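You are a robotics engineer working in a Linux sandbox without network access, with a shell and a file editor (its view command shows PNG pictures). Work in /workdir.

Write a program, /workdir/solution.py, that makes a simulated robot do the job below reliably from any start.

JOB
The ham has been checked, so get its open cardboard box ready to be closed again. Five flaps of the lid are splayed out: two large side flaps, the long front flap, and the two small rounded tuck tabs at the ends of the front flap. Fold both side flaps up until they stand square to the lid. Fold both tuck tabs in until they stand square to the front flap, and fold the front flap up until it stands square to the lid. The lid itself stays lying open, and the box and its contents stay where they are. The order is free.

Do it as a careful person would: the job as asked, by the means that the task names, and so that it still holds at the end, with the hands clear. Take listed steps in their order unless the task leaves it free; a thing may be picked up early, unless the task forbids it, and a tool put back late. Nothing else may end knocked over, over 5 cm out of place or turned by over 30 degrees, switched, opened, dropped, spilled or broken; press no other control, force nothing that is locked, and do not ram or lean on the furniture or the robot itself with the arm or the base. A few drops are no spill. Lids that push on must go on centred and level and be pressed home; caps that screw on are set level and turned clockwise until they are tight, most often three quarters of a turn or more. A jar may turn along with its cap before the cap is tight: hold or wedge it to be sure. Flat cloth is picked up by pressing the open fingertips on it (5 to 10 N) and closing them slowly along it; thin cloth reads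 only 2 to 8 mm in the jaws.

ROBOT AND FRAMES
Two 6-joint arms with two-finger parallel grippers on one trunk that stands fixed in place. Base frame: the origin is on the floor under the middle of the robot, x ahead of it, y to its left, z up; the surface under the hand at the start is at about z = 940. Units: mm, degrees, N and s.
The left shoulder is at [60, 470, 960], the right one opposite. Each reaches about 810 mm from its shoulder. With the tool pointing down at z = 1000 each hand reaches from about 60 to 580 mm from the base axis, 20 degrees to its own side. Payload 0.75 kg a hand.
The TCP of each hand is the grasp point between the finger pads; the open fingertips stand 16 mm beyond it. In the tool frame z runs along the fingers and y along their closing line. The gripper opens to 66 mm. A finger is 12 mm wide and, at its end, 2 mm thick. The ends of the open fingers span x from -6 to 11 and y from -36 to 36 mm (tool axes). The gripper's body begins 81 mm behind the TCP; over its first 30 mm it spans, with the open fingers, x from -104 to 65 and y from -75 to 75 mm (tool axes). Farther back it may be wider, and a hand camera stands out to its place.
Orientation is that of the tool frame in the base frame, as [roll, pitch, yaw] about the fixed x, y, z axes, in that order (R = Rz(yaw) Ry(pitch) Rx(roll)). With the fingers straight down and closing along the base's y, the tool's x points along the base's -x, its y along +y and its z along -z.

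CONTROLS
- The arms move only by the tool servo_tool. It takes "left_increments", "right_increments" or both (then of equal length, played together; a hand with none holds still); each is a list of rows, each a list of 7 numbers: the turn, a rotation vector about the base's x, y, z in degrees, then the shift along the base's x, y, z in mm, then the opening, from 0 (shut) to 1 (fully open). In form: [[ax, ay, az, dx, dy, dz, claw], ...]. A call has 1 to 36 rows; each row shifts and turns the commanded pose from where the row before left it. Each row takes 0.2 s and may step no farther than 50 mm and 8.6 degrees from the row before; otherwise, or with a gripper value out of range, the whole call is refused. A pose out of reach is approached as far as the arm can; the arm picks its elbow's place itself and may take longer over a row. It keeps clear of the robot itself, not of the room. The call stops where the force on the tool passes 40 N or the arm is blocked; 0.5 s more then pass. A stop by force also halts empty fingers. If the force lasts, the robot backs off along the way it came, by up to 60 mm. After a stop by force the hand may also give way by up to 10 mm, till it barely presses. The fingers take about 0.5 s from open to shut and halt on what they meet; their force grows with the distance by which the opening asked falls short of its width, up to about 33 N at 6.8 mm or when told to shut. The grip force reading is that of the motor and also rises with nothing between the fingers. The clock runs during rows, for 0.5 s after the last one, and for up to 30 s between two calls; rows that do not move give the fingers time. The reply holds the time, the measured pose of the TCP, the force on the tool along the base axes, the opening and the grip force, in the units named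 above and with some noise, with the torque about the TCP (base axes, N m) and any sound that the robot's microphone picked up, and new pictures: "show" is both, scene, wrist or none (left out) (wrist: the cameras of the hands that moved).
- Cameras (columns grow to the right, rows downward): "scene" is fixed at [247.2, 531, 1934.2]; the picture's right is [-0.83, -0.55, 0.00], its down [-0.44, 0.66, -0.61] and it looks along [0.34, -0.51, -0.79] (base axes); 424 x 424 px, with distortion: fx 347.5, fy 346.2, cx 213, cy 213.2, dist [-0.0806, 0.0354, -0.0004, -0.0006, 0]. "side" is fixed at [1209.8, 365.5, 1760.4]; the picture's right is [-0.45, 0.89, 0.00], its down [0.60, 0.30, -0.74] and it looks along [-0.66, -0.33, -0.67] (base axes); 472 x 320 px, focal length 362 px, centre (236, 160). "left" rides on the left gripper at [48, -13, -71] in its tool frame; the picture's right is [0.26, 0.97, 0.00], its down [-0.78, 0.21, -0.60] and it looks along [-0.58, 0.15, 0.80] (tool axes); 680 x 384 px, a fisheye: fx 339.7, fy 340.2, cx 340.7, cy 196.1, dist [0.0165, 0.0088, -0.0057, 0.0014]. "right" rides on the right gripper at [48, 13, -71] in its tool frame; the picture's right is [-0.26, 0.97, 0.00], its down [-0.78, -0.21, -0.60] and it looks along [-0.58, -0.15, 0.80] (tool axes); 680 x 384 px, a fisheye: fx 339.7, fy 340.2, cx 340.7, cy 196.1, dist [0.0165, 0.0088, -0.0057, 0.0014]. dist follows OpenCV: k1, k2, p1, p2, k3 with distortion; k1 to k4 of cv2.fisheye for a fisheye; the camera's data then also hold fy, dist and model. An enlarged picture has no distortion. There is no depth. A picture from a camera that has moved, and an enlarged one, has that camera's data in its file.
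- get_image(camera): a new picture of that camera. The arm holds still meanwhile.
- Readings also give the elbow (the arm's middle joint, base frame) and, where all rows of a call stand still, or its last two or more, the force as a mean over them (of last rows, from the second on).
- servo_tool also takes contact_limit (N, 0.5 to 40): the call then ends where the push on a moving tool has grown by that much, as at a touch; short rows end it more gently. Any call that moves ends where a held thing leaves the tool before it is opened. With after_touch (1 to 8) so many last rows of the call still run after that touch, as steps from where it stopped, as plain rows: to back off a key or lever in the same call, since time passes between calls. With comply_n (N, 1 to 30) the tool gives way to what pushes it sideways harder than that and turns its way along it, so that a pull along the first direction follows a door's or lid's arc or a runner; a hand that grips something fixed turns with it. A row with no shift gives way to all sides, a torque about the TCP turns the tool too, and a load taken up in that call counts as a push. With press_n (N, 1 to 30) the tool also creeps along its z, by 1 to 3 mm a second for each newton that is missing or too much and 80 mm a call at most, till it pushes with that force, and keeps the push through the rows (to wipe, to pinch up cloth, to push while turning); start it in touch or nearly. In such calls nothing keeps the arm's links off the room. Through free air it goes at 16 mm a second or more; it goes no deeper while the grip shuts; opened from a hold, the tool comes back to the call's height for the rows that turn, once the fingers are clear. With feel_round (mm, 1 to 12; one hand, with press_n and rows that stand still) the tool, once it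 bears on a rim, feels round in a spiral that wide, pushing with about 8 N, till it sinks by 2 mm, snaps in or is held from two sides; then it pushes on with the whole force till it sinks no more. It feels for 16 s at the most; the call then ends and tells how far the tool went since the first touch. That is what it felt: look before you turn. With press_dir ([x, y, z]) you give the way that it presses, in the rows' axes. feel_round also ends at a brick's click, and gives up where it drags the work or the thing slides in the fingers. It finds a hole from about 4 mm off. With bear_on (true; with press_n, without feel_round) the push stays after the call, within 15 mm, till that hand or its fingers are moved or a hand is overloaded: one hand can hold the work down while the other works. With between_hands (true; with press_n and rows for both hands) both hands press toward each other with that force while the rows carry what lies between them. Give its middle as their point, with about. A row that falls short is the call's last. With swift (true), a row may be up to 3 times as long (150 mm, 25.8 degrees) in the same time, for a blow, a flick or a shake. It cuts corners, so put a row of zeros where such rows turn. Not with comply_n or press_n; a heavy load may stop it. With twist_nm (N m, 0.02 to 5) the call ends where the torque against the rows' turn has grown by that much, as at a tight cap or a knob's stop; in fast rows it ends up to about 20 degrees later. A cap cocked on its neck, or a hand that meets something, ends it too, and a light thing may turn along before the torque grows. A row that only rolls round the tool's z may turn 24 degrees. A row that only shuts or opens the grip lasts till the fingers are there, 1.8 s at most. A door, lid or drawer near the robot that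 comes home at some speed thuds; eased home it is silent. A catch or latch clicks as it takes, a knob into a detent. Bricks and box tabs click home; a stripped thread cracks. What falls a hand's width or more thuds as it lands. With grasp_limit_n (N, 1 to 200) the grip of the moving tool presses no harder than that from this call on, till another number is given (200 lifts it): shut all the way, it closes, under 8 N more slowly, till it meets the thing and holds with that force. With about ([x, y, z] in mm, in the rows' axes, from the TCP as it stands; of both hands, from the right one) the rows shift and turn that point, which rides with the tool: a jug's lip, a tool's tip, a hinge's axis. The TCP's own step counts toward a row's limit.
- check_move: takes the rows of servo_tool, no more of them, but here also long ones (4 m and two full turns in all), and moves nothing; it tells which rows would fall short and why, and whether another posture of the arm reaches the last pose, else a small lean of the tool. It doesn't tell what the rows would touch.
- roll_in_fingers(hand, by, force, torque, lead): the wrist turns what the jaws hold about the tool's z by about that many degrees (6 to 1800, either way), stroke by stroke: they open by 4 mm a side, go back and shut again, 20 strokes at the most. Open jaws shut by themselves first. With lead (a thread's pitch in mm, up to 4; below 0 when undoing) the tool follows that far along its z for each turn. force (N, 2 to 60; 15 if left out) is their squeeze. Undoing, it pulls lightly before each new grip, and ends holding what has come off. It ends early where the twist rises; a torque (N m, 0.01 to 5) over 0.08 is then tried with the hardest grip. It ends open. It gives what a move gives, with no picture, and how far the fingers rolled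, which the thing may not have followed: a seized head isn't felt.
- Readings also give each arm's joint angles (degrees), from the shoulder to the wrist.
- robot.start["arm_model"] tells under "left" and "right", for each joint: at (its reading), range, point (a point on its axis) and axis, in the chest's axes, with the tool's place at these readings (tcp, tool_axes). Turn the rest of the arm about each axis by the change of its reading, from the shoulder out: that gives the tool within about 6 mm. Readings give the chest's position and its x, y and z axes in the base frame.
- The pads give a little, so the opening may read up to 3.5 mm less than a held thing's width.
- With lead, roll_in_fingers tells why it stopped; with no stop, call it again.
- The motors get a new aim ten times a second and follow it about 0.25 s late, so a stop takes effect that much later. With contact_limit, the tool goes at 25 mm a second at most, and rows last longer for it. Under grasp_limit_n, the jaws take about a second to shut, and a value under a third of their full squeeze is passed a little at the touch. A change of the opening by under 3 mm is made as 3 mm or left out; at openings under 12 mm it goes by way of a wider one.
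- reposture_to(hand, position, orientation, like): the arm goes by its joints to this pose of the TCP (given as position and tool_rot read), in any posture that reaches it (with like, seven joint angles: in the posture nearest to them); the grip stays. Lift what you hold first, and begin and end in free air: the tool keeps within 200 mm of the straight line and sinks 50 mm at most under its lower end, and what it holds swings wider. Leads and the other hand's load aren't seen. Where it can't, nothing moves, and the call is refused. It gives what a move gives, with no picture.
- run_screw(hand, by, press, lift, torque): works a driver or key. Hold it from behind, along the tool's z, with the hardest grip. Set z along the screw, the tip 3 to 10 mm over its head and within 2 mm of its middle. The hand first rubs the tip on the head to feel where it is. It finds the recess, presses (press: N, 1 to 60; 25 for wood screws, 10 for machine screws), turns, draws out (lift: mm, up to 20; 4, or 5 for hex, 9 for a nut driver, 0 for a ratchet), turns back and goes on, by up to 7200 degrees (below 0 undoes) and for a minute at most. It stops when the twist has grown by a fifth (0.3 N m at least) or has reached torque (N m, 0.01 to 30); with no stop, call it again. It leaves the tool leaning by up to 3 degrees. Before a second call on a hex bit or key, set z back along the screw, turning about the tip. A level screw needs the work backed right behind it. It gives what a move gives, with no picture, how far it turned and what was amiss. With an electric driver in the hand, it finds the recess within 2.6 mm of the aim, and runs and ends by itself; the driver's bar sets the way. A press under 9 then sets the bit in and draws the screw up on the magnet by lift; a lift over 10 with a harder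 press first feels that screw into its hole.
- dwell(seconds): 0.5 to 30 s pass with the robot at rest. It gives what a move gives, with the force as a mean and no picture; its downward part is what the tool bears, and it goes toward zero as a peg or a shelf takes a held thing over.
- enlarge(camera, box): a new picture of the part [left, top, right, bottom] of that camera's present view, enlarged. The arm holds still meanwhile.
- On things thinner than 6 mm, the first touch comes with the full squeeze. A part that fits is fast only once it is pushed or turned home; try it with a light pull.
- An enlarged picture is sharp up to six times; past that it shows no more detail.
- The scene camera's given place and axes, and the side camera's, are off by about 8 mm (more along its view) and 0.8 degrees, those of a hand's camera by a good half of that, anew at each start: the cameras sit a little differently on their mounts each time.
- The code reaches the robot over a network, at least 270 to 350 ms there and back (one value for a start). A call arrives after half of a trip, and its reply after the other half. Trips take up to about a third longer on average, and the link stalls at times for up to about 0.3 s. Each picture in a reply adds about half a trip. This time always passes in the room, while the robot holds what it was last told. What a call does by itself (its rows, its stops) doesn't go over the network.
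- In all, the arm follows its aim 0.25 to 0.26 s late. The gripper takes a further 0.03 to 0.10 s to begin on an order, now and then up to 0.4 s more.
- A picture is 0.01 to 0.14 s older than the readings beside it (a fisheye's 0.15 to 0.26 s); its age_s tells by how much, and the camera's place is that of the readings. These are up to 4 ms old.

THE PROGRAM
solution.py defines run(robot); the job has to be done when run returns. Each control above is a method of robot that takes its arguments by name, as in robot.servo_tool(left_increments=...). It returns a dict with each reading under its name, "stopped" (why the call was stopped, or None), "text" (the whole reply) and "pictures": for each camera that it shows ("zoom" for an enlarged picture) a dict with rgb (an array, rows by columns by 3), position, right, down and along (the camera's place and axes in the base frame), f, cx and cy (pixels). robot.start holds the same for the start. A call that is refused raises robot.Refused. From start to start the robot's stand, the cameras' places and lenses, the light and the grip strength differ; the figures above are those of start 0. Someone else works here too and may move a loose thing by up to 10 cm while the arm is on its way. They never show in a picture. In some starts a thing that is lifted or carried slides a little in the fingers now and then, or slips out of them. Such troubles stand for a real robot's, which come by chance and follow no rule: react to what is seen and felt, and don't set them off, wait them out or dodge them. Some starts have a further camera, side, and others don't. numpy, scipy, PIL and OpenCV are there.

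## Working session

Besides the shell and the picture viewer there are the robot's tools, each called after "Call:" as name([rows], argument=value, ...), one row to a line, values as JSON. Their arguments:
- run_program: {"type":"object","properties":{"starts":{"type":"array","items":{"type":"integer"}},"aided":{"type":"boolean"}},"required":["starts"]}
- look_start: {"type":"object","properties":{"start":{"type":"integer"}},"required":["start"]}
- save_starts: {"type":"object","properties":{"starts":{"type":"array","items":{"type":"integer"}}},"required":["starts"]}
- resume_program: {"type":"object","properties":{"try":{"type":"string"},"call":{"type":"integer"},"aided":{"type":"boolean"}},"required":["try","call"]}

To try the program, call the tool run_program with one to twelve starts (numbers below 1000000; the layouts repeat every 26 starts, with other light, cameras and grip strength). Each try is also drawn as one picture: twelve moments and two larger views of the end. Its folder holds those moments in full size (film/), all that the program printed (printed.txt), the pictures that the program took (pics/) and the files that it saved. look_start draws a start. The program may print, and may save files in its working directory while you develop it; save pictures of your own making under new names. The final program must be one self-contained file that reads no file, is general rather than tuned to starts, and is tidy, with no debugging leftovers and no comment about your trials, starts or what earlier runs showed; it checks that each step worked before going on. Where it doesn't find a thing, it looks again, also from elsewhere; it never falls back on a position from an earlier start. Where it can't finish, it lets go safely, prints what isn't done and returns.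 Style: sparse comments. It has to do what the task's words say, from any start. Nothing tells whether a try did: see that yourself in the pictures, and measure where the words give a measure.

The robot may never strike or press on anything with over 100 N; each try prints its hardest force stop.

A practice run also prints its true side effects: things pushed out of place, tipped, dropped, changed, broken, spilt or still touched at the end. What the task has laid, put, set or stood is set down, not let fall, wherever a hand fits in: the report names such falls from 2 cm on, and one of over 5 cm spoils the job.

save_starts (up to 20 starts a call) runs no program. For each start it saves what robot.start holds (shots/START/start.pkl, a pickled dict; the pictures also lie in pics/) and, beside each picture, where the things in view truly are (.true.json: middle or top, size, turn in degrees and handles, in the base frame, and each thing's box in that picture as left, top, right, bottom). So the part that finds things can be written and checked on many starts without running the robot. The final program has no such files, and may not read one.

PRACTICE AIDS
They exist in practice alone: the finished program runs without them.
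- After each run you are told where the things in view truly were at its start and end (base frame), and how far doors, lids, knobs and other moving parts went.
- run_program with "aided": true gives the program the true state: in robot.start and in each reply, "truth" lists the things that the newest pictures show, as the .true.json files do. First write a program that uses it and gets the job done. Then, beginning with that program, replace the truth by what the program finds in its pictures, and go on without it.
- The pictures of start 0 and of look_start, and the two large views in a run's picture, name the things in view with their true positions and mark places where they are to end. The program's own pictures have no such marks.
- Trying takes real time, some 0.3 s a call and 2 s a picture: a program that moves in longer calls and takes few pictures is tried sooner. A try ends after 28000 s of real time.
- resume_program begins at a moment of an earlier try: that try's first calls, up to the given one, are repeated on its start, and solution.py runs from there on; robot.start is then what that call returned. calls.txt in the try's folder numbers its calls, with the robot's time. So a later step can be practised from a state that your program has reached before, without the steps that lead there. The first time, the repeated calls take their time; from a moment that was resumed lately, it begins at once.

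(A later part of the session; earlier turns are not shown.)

View /workdir/runs/025_start4065/film.png

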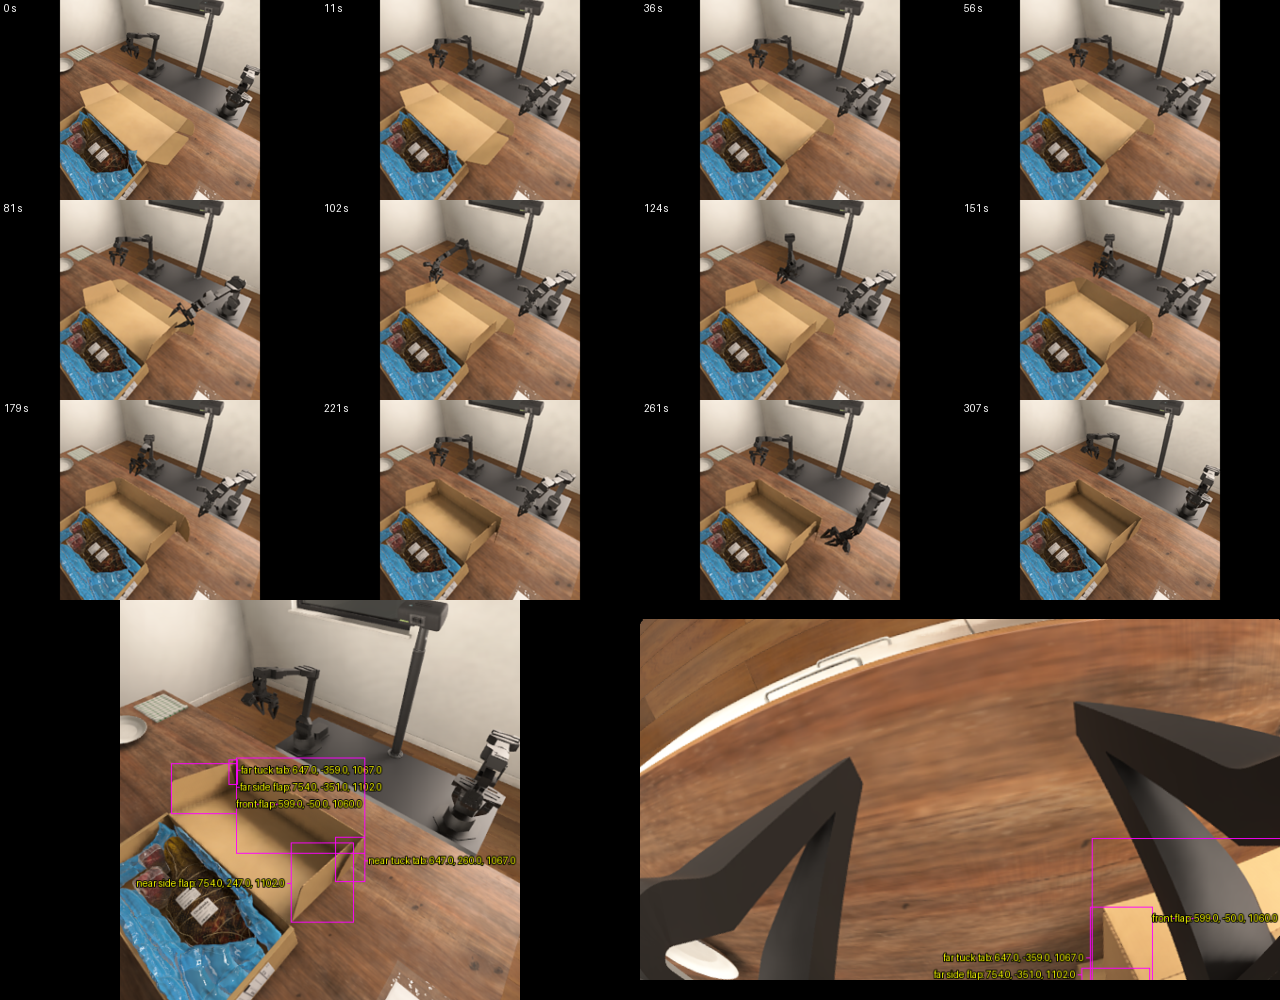

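Call:
run_program(starts=[70201,81322,92443,103564,214685,325706,436827,547948,658069,769180,870291,981302])

```text
start 70201: the program ran to its end; ended at 319 s after 174 calls; force stops 0; side effects: none; picture: runs/026_start70201/film.png
truly, at the start (base frame, mm): near side flap middle [762.0, 303.0, 1071.0], turned to 60.1 degrees (shut 0.0, open 80.0); far side flap middle [762.0, -403.0, 1071.0], turned to 60.1 degrees (shut 0.0, open 80.0); near tuck tab middle [561.0, 303.0, 1023.0], turned to 60.0 degrees (shut 0.0, open 80.0); far tuck tab middle [561.0, -403.0, 1023.0], turned to 60.0 degrees (shut 0.0, open 80.0); front flap middle [552.0, -50.0, 999.0], turned to 20.8 degrees (shut 90.0, open 21.0)
truly, at the end (base frame, mm): near side flap middle [753.0, 250.0, 1098.0], turned to 0.9 degrees (shut 0.0, open 80.0); far side flap middle [753.0, -348.0, 1098.0], turned to -1.4 degrees (shut 0.0, open 80.0); near tuck tab middle [649.0, 260.0, 1060.0], turned to -0.7 degrees (shut 0.0, open 80.0); far tuck tab middle [649.0, -360.0, 1060.0], turned to -0.9 degrees (shut 0.0, open 80.0); front flap middle [600.0, -50.0, 1053.0], turned to 91.3 degrees (shut 90.0, open 21.0)
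truly, parts that move: near side flap turns from 0 (shut) to 80 (open) degrees: 60.1 at the start, 0.9 to 60.1 on the way, 0.9 at the end; far side flap turns from 0 (shut) to 80 (open) degrees: 60.1 at the start, -1.4 to 60.2 on the way, -1.4 at the end; near tuck tab turns from 0 (shut) to 80 (open) degrees: 60 at the start, -0.7 to 60.3 on the way, -0.7 at the end; far tuck tab turns from 0 (shut) to 80 (open) degrees: 60 at the start, -0.9 to 60.3 on the way, -0.9 at the end; front flap turns from 90 (shut) to 21 (open) degrees: 20.8 at the start, 20.8 to 91.3 on the way, 91.3 at the end; box lid turns from 0 (shut) to 197 (open) degrees: 196.8 at the start, 195.3 to 197.8 on the way, 197.7 at the end
All five flaps stand square and the lid lies open.

start 81322: the program ran to its end; ended at 318 s after 172 calls; force stops 0; side effects: none; picture: runs/026_start81322/film.png
truly, at the start (base frame, mm): near side flap middle [712.0, 353.0, 1071.0], turned to 60.1 degrees (shut 0.0, open 80.0); far side flap middle [712.0, -353.0, 1071.0], turned to 60.1 degrees (shut 0.0, open 80.0); near tuck tab middle [511.0, 353.0, 1023.0], turned to 60.0 degrees (shut 0.0, open 80.0); far tuck tab middle [511.0, -353.0, 1023.0], turned to 60.0 degrees (shut 0.0, open 80.0); front flap middle [502.0, 0.0, 999.0], turned to 20.8 degrees (shut 90.0, open 21.0)
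truly, at the end (base frame, mm): near side flap middle [704.0, 299.0, 1104.0], turned to -0.4 degrees (shut 0.0, open 80.0); far side flap middle [704.0, -298.0, 1104.0], turned to -1.4 degrees (shut 0.0, open 80.0); near tuck tab middle [597.0, 311.0, 1070.0], turned to 0.2 degrees (shut 0.0, open 80.0); far tuck tab middle [597.0, -310.0, 1070.0], turned to -0.8 degrees (shut 0.0, open 80.0); front flap middle [548.0, 0.0, 1064.0], turned to 90.2 degrees (shut 90.0, open 21.0)
truly, parts that move: near side flap turns from 0 (shut) to 80 (open) degrees: 60.1 at the start, -0.4 to 60.1 on the way, -0.4 at the end; far side flap turns from 0 (shut) to 80 (open) degrees: 60.1 at the start, -1.4 to 60.3 on the way, -1.4 at the end; near tuck tab turns from 0 (shut) to 80 (open) degrees: 60 at the start, 0.2 to 60.3 on the way, 0.2 at the end; far tuck tab turns from 0 (shut) to 80 (open) degrees: 60 at the start, -0.8 to 60.3 on the way, -0.8 at the end; front flap turns from 90 (shut) to 21 (open) degrees: 20.8 at the start, 20.7 to 90.2 on the way, 90.2 at the end; box lid turns from 0 (shut) to 197 (open) degrees: 196.8 at the start, 194.7 to 196.8 on the way, 195.7 at the end
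All five flaps stand square and the lid lies open.

start 92443: the program ran to its end; ended at 311 s after 174 calls; force stops 0; side effects: none; picture: runs/026_start92443/film.png
truly, at the start (base frame, mm): near side flap middle [712.0, 353.0, 1071.0], turned to 60.1 degrees (shut 0.0, open 80.0); far side flap middle [712.0, -353.0, 1071.0], turned to 60.1 degrees (shut 0.0, open 80.0); near tuck tab middle [511.0, 353.0, 1023.0], turned to 60.0 degrees (shut 0.0, open 80.0); far tuck tab middle [511.0, -353.0, 1023.0], turned to 60.0 degrees (shut 0.0, open 80.0); front flap middle [502.0, 0.0, 999.0], turned to 20.8 degrees (shut 90.0, open 21.0)
truly, at the end (base frame, mm): near side flap middle [704.0, 299.0, 1103.0], turned to 0.1 degrees (shut 0.0, open 80.0); far side flap middle [704.0, -299.0, 1103.0], turned to -0.2 degrees (shut 0.0, open 80.0); near tuck tab middle [599.0, 310.0, 1068.0], turned to -0.2 degrees (shut 0.0, open 80.0); far tuck tab middle [598.0, -310.0, 1068.0], turned to -0.4 degrees (shut 0.0, open 80.0); front flap middle [550.0, 0.0, 1063.0], turned to 91.4 degrees (shut 90.0, open 21.0)
truly, parts that move: near side flap turns from 0 (shut) to 80 (open) degrees: 60.1 at the start, 0.1 to 60.1 on the way, 0.1 at the end; far side flap turns from 0 (shut) to 80 (open) degrees: 60.1 at the start, -0.2 to 60.2 on the way, -0.2 at the end; near tuck tab turns from 0 (shut) to 80 (open) degrees: 60 at the start, -0.2 to 60.3 on the way, -0.2 at the end; far tuck tab turns from 0 (shut) to 80 (open) degrees: 60 at the start, -0.4 to 60.3 on the way, -0.4 at the end; front flap turns from 90 (shut) to 21 (open) degrees: 20.8 at the start, 20.8 to 91.4 on the way, 91.4 at the end; box lid turns from 0 (shut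) to 197 (open) degrees: 196.8 at the start, 194.7 to 196.8 on the way, 196 at the end
All five flaps stand square and the lid lies open.

start 103564: the program ran to its end; ended at 306 s after 177 calls; force stops 0; side effects: none; picture: runs/026_start103564/film.png
truly, at the start (base frame, mm): near side flap middle [762.0, 353.0, 1071.0], turned to 60.1 degrees (shut 0.0, open 80.0); far side flap middle [762.0, -353.0, 1071.0], turned to 60.1 degrees (shut 0.0, open 80.0); near tuck tab middle [561.0, 353.0, 1023.0], turned to 60.0 degrees (shut 0.0, open 80.0); far tuck tab middle [561.0, -353.0, 1023.0], turned to 60.0 degrees (shut 0.0, open 80.0); front flap middle [552.0, 0.0, 999.0], turned to 20.8 degrees (shut 90.0, open 21.0)
truly, at the end (base frame, mm): near side flap middle [754.0, 298.0, 1102.0], turned to -0.9 degrees (shut 0.0, open 80.0); far side flap middle [754.0, -301.0, 1102.0], turned to 1.4 degrees (shut 0.0, open 80.0); near tuck tab middle [647.0, 311.0, 1068.0], turned to 0.7 degrees (shut 0.0, open 80.0); far tuck tab middle [647.0, -311.0, 1068.0], turned to 0.8 degrees (shut 0.0, open 80.0); front flap middle [598.0, 0.0, 1061.0], turned to 89.9 degrees (shut 90.0, open 21.0)
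truly, parts that move: near side flap turns from 0 (shut) to 80 (open) degrees: 60.1 at the start, -0.9 to 60.1 on the way, -0.9 at the end; far side flap turns from 0 (shut) to 80 (open) degrees: 60.1 at the start, 1.4 to 60.2 on the way, 1.4 at the end; near tuck tab turns from 0 (shut) to 80 (open) degrees: 60 at the start, 0.7 to 60.3 on the way, 0.7 at the end; far tuck tab turns from 0 (shut) to 80 (open) degrees: 60 at the start, 0.8 to 60.3 on the way, 0.8 at the end; front flap turns from 90 (shut) to 21 (open) degrees: 20.8 at the start, 20.8 to 89.9 on the way, 89.9 at the end; box lid turns from 0 (shut) to 197 (open) degrees: 196.8 at the start, 194.9 to 196.8 on the way, 196.2 at the end
All five flaps stand square and the lid lies open.

start 214685: the program ran to its end; ended at 308 s after 178 calls; force stops 0; side effects: none; picture: runs/026_start214685/film.png
truly, at the start (base frame, mm): near side flap middle [762.0, 353.0, 1071.0], turned to 60.1 degrees (shut 0.0, open 80.0); far side flap middle [762.0, -353.0, 1071.0], turned to 60.1 degrees (shut 0.0, open 80.0); near tuck tab middle [561.0, 353.0, 1023.0], turned to 60.0 degrees (shut 0.0, open 80.0); far tuck tab middle [561.0, -353.0, 1023.0], turned to 60.0 degrees (shut 0.0, open 80.0); front flap middle [552.0, 0.0, 999.0], turned to 20.8 degrees (shut 90.0, open 21.0)
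truly, at the end (base frame, mm): near side flap middle [754.0, 299.0, 1101.0], turned to 0.0 degrees (shut 0.0, open 80.0); far side flap middle [754.0, -300.0, 1101.0], turned to 1.1 degrees (shut 0.0, open 80.0); near tuck tab middle [647.0, 310.0, 1067.0], turned to -0.2 degrees (shut 0.0, open 80.0); far tuck tab middle [647.0, -311.0, 1067.0], turned to 0.3 degrees (shut 0.0, open 80.0); front flap middle [598.0, 0.0, 1059.0], turned to 89.7 degrees (shut 90.0, open 21.0)
truly, parts that move: near side flap turns from 0 (shut) to 80 (open) degrees: 60.1 at the start, 0 to 60.1 on the way, 0 at the end; far side flap turns from 0 (shut) to 80 (open) degrees: 60.1 at the start, 1.1 to 60.3 on the way, 1.1 at the end; near tuck tab turns from 0 (shut) to 80 (open) degrees: 60 at the start, -0.2 to 60.3 on the way, -0.2 at the end; far tuck tab turns from 0 (shut) to 80 (open) degrees: 60 at the start, 0.3 to 60.3 on the way, 0.3 at the end; front flap turns from 90 (shut) to 21 (open) degrees: 20.8 at the start, 20.8 to 89.7 on the way, 89.7 at the end; box lid turns from 0 (shut) to 197 (open) degrees: 196.8 at the start, 195.4 to 196.8 on the way, 196.5 at the end; cutlery top drawer slides from 0 (shut) to 410 (open) mm: 0 at the start, 0 to 0 on the way, 0 at the end
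All five flaps stand square and the lid lies open.

start 325706: the program ran to its end; ended at 315 s after 173 calls; force stops 0; side effects: none; picture: runs/026_start325706/film.png
truly, at the start (base frame, mm): near side flap middle [762.0, 303.0, 1071.0], turned to 60.1 degrees (shut 0.0, open 80.0); far side flap middle [762.0, -403.0, 1071.0], turned to 60.1 degrees (shut 0.0, open 80.0); near tuck tab middle [561.0, 303.0, 1023.0], turned to 60.0 degrees (shut 0.0, open 80.0); far tuck tab middle [561.0, -403.0, 1023.0], turned to 60.0 degrees (shut 0.0, open 80.0); front flap middle [552.0, -50.0, 999.0], turned to 20.8 degrees (shut 90.0, open 21.0)
truly, at the end (base frame, mm): near side flap middle [753.0, 250.0, 1099.0], turned to 1.2 degrees (shut 0.0, open 80.0); far side flap middle [753.0, -350.0, 1099.0], turned to 0.8 degrees (shut 0.0, open 80.0); near tuck tab middle [647.0, 261.0, 1063.0], turned to 0.6 degrees (shut 0.0, open 80.0); far tuck tab middle [648.0, -359.0, 1063.0], turned to -2.0 degrees (shut 0.0, open 80.0); front flap middle [599.0, -50.0, 1055.0], turned to 90.2 degrees (shut 90.0, open 21.0)
truly, parts that move: near side flap turns from 0 (shut) to 80 (open) degrees: 60.1 at the start, 1.2 to 60.1 on the way, 1.2 at the end; far side flap turns from 0 (shut) to 80 (open) degrees: 60.1 at the start, 0.8 to 60.2 on the way, 0.8 at the end; near tuck tab turns from 0 (shut) to 80 (open) degrees: 60 at the start, 0.6 to 60.3 on the way, 0.6 at the end; far tuck tab turns from 0 (shut) to 80 (open) degrees: 60 at the start, -2 to 60.3 on the way, -2 at the end; front flap turns from 90 (shut) to 21 (open) degrees: 20.8 at the start, 20.8 to 90.2 on the way, 90.2 at the end; box lid turns from 0 (shut) to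 197 (open) degrees: 196.8 at the start, 195.4 to 197.3 on the way, 197.3 at the end
All five flaps stand square and the lid lies open.

start 436827: the program ran to its end; ended at 312 s after 173 calls; force stops 0; side effects: none; picture: runs/026_start436827/film.png
truly, at the start (base frame, mm): near side flap middle [762.0, 303.0, 1071.0], turned to 60.1 degrees (shut 0.0, open 80.0); far side flap middle [762.0, -403.0, 1071.0], turned to 60.1 degrees (shut 0.0, open 80.0); near tuck tab middle [561.0, 303.0, 1023.0], turned to 60.0 degrees (shut 0.0, open 80.0); far tuck tab middle [561.0, -403.0, 1023.0], turned to 60.0 degrees (shut 0.0, open 80.0); front flap middle [552.0, -50.0, 999.0], turned to 20.8 degrees (shut 90.0, open 21.0)
truly, at the end (base frame, mm): near side flap middle [753.0, 247.0, 1101.0], turned to -1.9 degrees (shut 0.0, open 80.0); far side flap middle [753.0, -349.0, 1101.0], turned to 0.4 degrees (shut 0.0, open 80.0); near tuck tab middle [647.0, 261.0, 1065.0], turned to 0.1 degrees (shut 0.0, open 80.0); far tuck tab middle [647.0, -361.0, 1065.0], turned to 0.8 degrees (shut 0.0, open 80.0); front flap middle [598.0, -50.0, 1058.0], turned to 89.8 degrees (shut 90.0, open 21.0); packing top drawer middle [508.0, 454.0, 756.0], slid to 0.0 (shut 0.0, open 410.0)
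truly, parts that move: near side flap turns from 0 (shut) to 80 (open) degrees: 60.1 at the start, -1.9 to 60.1 on the way, -1.9 at the end; far side flap turns from 0 (shut) to 80 (open) degrees: 60.1 at the start, 0.4 to 60.2 on the way, 0.4 at the end; near tuck tab turns from 0 (shut) to 80 (open) degrees: 60 at the start, 0.1 to 60.3 on the way, 0.1 at the end; far tuck tab turns from 0 (shut) to 80 (open) degrees: 60 at the start, 0.8 to 60.3 on the way, 0.8 at the end; front flap turns from 90 (shut) to 21 (open) degrees: 20.8 at the start, 20.8 to 89.8 on the way, 89.8 at the end; box lid turns from 0 (shut) to 197 (open) degrees: 196.8 at the start, 195 to 196.9 on the way, 196.8 at the end; packing top drawer slides from 0 (shut) to 410 (open) mm: 0 at the start, 0 to 0 on the way, 0 at the end
All five flaps stand square and the lid lies open.

start 547948: the program ran to its end; ended at 309 s after 174 calls; force stops 0; side effects: none; picture: runs/026_start547948/film.png
truly, at the start (base frame, mm): near side flap middle [712.0, 353.0, 1071.0], turned to 60.1 degrees (shut 0.0, open 80.0); far side flap middle [712.0, -353.0, 1071.0], turned to 60.1 degrees (shut 0.0, open 80.0); near tuck tab middle [511.0, 353.0, 1023.0], turned to 60.0 degrees (shut 0.0, open 80.0); far tuck tab middle [511.0, -353.0, 1023.0], turned to 60.0 degrees (shut 0.0, open 80.0); front flap middle [502.0, 0.0, 999.0], turned to 20.8 degrees (shut 90.0, open 21.0)
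truly, at the end (base frame, mm): near side flap middle [703.0, 298.0, 1100.0], turned to -1.3 degrees (shut 0.0, open 80.0); far side flap middle [703.0, -297.0, 1100.0], turned to -1.5 degrees (shut 0.0, open 80.0); near tuck tab middle [600.0, 311.0, 1063.0], turned to 0.6 degrees (shut 0.0, open 80.0); far tuck tab middle [600.0, -310.0, 1063.0], turned to -0.4 degrees (shut 0.0, open 80.0); front flap middle [551.0, 0.0, 1057.0], turned to 92.4 degrees (shut 90.0, open 21.0)
truly, parts that move: near side flap turns from 0 (shut) to 80 (open) degrees: 60.1 at the start, -1.3 to 60.1 on the way, -1.3 at the end; far side flap turns from 0 (shut) to 80 (open) degrees: 60.1 at the start, -1.5 to 60.2 on the way, -1.5 at the end; near tuck tab turns from 0 (shut) to 80 (open) degrees: 60 at the start, 0.6 to 60.3 on the way, 0.6 at the end; far tuck tab turns from 0 (shut) to 80 (open) degrees: 60 at the start, -0.4 to 60.3 on the way, -0.4 at the end; front flap turns from 90 (shut) to 21 (open) degrees: 20.8 at the start, 20.8 to 92.4 on the way, 92.4 at the end; box lid turns from 0 (shut) to 197 (open) degrees: 196.8 at the start, 195.6 to 197.2 on the way, 197 at the end
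All five flaps stand square and the lid lies open.

start 658069: the program ran to its end; ended at 320 s after 174 calls; force stops 0; side effects: none; picture: runs/026_start658069/film.png
truly, at the start (base frame, mm): near side flap middle [762.0, 303.0, 1071.0], turned to 60.1 degrees (shut 0.0, open 80.0); far side flap middle [762.0, -403.0, 1071.0], turned to 60.1 degrees (shut 0.0, open 80.0); near tuck tab middle [561.0, 303.0, 1023.0], turned to 60.0 degrees (shut 0.0, open 80.0); far tuck tab middle [561.0, -403.0, 1023.0], turned to 60.0 degrees (shut 0.0, open 80.0); front flap middle [552.0, -50.0, 999.0], turned to 20.8 degrees (shut 90.0, open 21.0)
truly, at the end (base frame, mm): near side flap middle [754.0, 247.0, 1102.0], turned to -1.7 degrees (shut 0.0, open 80.0); far side flap middle [754.0, -351.0, 1102.0], turned to 1.4 degrees (shut 0.0, open 80.0); near tuck tab middle [647.0, 261.0, 1068.0], turned to 1.1 degrees (shut 0.0, open 80.0); far tuck tab middle [647.0, -360.0, 1068.0], turned to -0.2 degrees (shut 0.0, open 80.0); front flap middle [599.0, -50.0, 1061.0], turned to 90.2 degrees (shut 90.0, open 21.0)
truly, parts that move: near side flap turns from 0 (shut) to 80 (open) degrees: 60.1 at the start, -1.7 to 60.1 on the way, -1.7 at the end; far side flap turns from 0 (shut) to 80 (open) degrees: 60.1 at the start, 1.4 to 60.2 on the way, 1.4 at the end; near tuck tab turns from 0 (shut) to 80 (open) degrees: 60 at the start, 1.1 to 60.3 on the way, 1.1 at the end; far tuck tab turns from 0 (shut) to 80 (open) degrees: 60 at the start, -0.2 to 60.3 on the way, -0.2 at the end; front flap turns from 90 (shut) to 21 (open) degrees: 20.8 at the start, 20.8 to 90.2 on the way, 90.2 at the end; box lid turns from 0 (shut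) to 197 (open) degrees: 196.8 at the start, 194.9 to 196.8 on the way, 196.3 at the end
All five flaps stand square and the lid lies open.

start 769180: the program ran to its end; ended at 307 s after 173 calls; force stops 0; side effects: none; picture: runs/026_start769180/film.png
truly, at the start (base frame, mm): near side flap middle [712.0, 353.0, 1071.0], turned to 60.1 degrees (shut 0.0, open 80.0); far side flap middle [712.0, -353.0, 1071.0], turned to 60.1 degrees (shut 0.0, open 80.0); near tuck tab middle [511.0, 353.0, 1023.0], turned to 60.0 degrees (shut 0.0, open 80.0); far tuck tab middle [511.0, -353.0, 1023.0], turned to 60.0 degrees (shut 0.0, open 80.0); front flap middle [502.0, 0.0, 999.0], turned to 20.8 degrees (shut 90.0, open 21.0)
truly, at the end (base frame, mm): near side flap middle [704.0, 299.0, 1104.0], turned to -0.1 degrees (shut 0.0, open 80.0); far side flap middle [704.0, -298.0, 1104.0], turned to -1.3 degrees (shut 0.0, open 80.0); near tuck tab middle [597.0, 311.0, 1070.0], turned to 0.7 degrees (shut 0.0, open 80.0); far tuck tab middle [597.0, -310.0, 1070.0], turned to -0.9 degrees (shut 0.0, open 80.0); front flap middle [549.0, 0.0, 1064.0], turned to 90.5 degrees (shut 90.0, open 21.0)
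truly, parts that move: near side flap turns from 0 (shut) to 80 (open) degrees: 60.1 at the start, -0.1 to 60.1 on the way, -0.1 at the end; far side flap turns from 0 (shut) to 80 (open) degrees: 60.1 at the start, -1.3 to 60.2 on the way, -1.3 at the end; near tuck tab turns from 0 (shut) to 80 (open) degrees: 60 at the start, 0.7 to 60.3 on the way, 0.7 at the end; far tuck tab turns from 0 (shut) to 80 (open) degrees: 60 at the start, -0.9 to 60.3 on the way, -0.9 at the end; front flap turns from 90 (shut) to 21 (open) degrees: 20.8 at the start, 20.8 to 90.5 on the way, 90.5 at the end; box lid turns from 0 (shut) to 197 (open) degrees: 196.8 at the start, 194.8 to 196.8 on the way, 195.6 at the end
All five flaps stand square and the lid lies open.

start 870291: the program ran to its end; ended at 312 s after 177 calls; force stops 0; side effects: none; picture: runs/026_start870291/film.png
truly, at the start (base frame, mm): near side flap middle [712.0, 353.0, 1071.0], turned to 60.1 degrees (shut 0.0, open 80.0); far side flap middle [712.0, -353.0, 1071.0], turned to 60.1 degrees (shut 0.0, open 80.0); near tuck tab middle [511.0, 353.0, 1023.0], turned to 60.0 degrees (shut 0.0, open 80.0); far tuck tab middle [511.0, -353.0, 1023.0], turned to 60.0 degrees (shut 0.0, open 80.0); front flap middle [502.0, 0.0, 999.0], turned to 20.8 degrees (shut 90.0, open 21.0)
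truly, at the end (base frame, mm): near side flap middle [704.0, 300.0, 1103.0], turned to 0.7 degrees (shut 0.0, open 80.0); far side flap middle [704.0, -298.0, 1103.0], turned to -0.8 degrees (shut 0.0, open 80.0); near tuck tab middle [597.0, 310.0, 1069.0], turned to -1.2 degrees (shut 0.0, open 80.0); far tuck tab middle [597.0, -309.0, 1069.0], turned to -1.7 degrees (shut 0.0, open 80.0); front flap middle [548.0, 0.0, 1063.0], turned to 90.1 degrees (shut 90.0, open 21.0)
truly, parts that move: near side flap turns from 0 (shut) to 80 (open) degrees: 60.1 at the start, 0.7 to 60.1 on the way, 0.7 at the end; far side flap turns from 0 (shut) to 80 (open) degrees: 60.1 at the start, -0.8 to 60.2 on the way, -0.8 at the end; near tuck tab turns from 0 (shut) to 80 (open) degrees: 60 at the start, -1.2 to 60.3 on the way, -1.2 at the end; far tuck tab turns from 0 (shut) to 80 (open) degrees: 60 at the start, -1.7 to 60.3 on the way, -1.7 at the end; front flap turns from 90 (shut) to 21 (open) degrees: 20.8 at the start, 20.7 to 90.1 on the way, 90.1 at the end; box lid turns from 0 (shut) to 197 (open) degrees: 196.8 at the start, 194.8 to 196.8 on the way, 195.9 at the end
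All five flaps stand square and the lid lies open.

start 981302: the program ran to its end; ended at 330 s after 189 calls; force stops 0; side effects: none; picture: runs/026_start981302/film.png
truly, at the start (base frame, mm): near side flap middle [712.0, 353.0, 1071.0], turned to 60.1 degrees (shut 0.0, open 80.0); far side flap middle [712.0, -353.0, 1071.0], turned to 60.1 degrees (shut 0.0, open 80.0); near tuck tab middle [511.0, 353.0, 1023.0], turned to 60.0 degrees (shut 0.0, open 80.0); far tuck tab middle [511.0, -353.0, 1023.0], turned to 60.0 degrees (shut 0.0, open 80.0); front flap middle [502.0, 0.0, 999.0], turned to 20.8 degrees (shut 90.0, open 21.0)
truly, at the end (base frame, mm): near side flap middle [704.0, 297.0, 1101.0], turned to -1.7 degrees (shut 0.0, open 80.0); far side flap middle [703.0, -299.0, 1101.0], turned to 0.1 degrees (shut 0.0, open 80.0); near tuck tab middle [598.0, 310.0, 1066.0], turned to -0.0 degrees (shut 0.0, open 80.0); far tuck tab middle [598.0, -311.0, 1066.0], turned to 0.6 degrees (shut 0.0, open 80.0); front flap middle [549.0, 0.0, 1059.0], turned to 90.5 degrees (shut 90.0, open 21.0)
truly, parts that move: near side flap turns from 0 (shut) to 80 (open) degrees: 60.1 at the start, -1.7 to 60.1 on the way, -1.7 at the end; far side flap turns from 0 (shut) to 80 (open) degrees: 60.1 at the start, 0.1 to 60.2 on the way, 0.1 at the end; near tuck tab turns from 0 (shut) to 80 (open) degrees: 60 at the start, 0 to 60.2 on the way, -0 at the end; far tuck tab turns from 0 (shut) to 80 (open) degrees: 60 at the start, 0.6 to 60.2 on the way, 0.6 at the end; front flap turns from 90 (shut) to 21 (open) degrees: 20.8 at the start, 20.8 to 90.5 on the way, 90.5 at the end; box lid turns from 0 (shut) to 197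 (open) degrees: 196.8 at the start, 195.4 to 196.8 on the way, 196.6 at the end
All five flaps stand square and the lid lies open.
```

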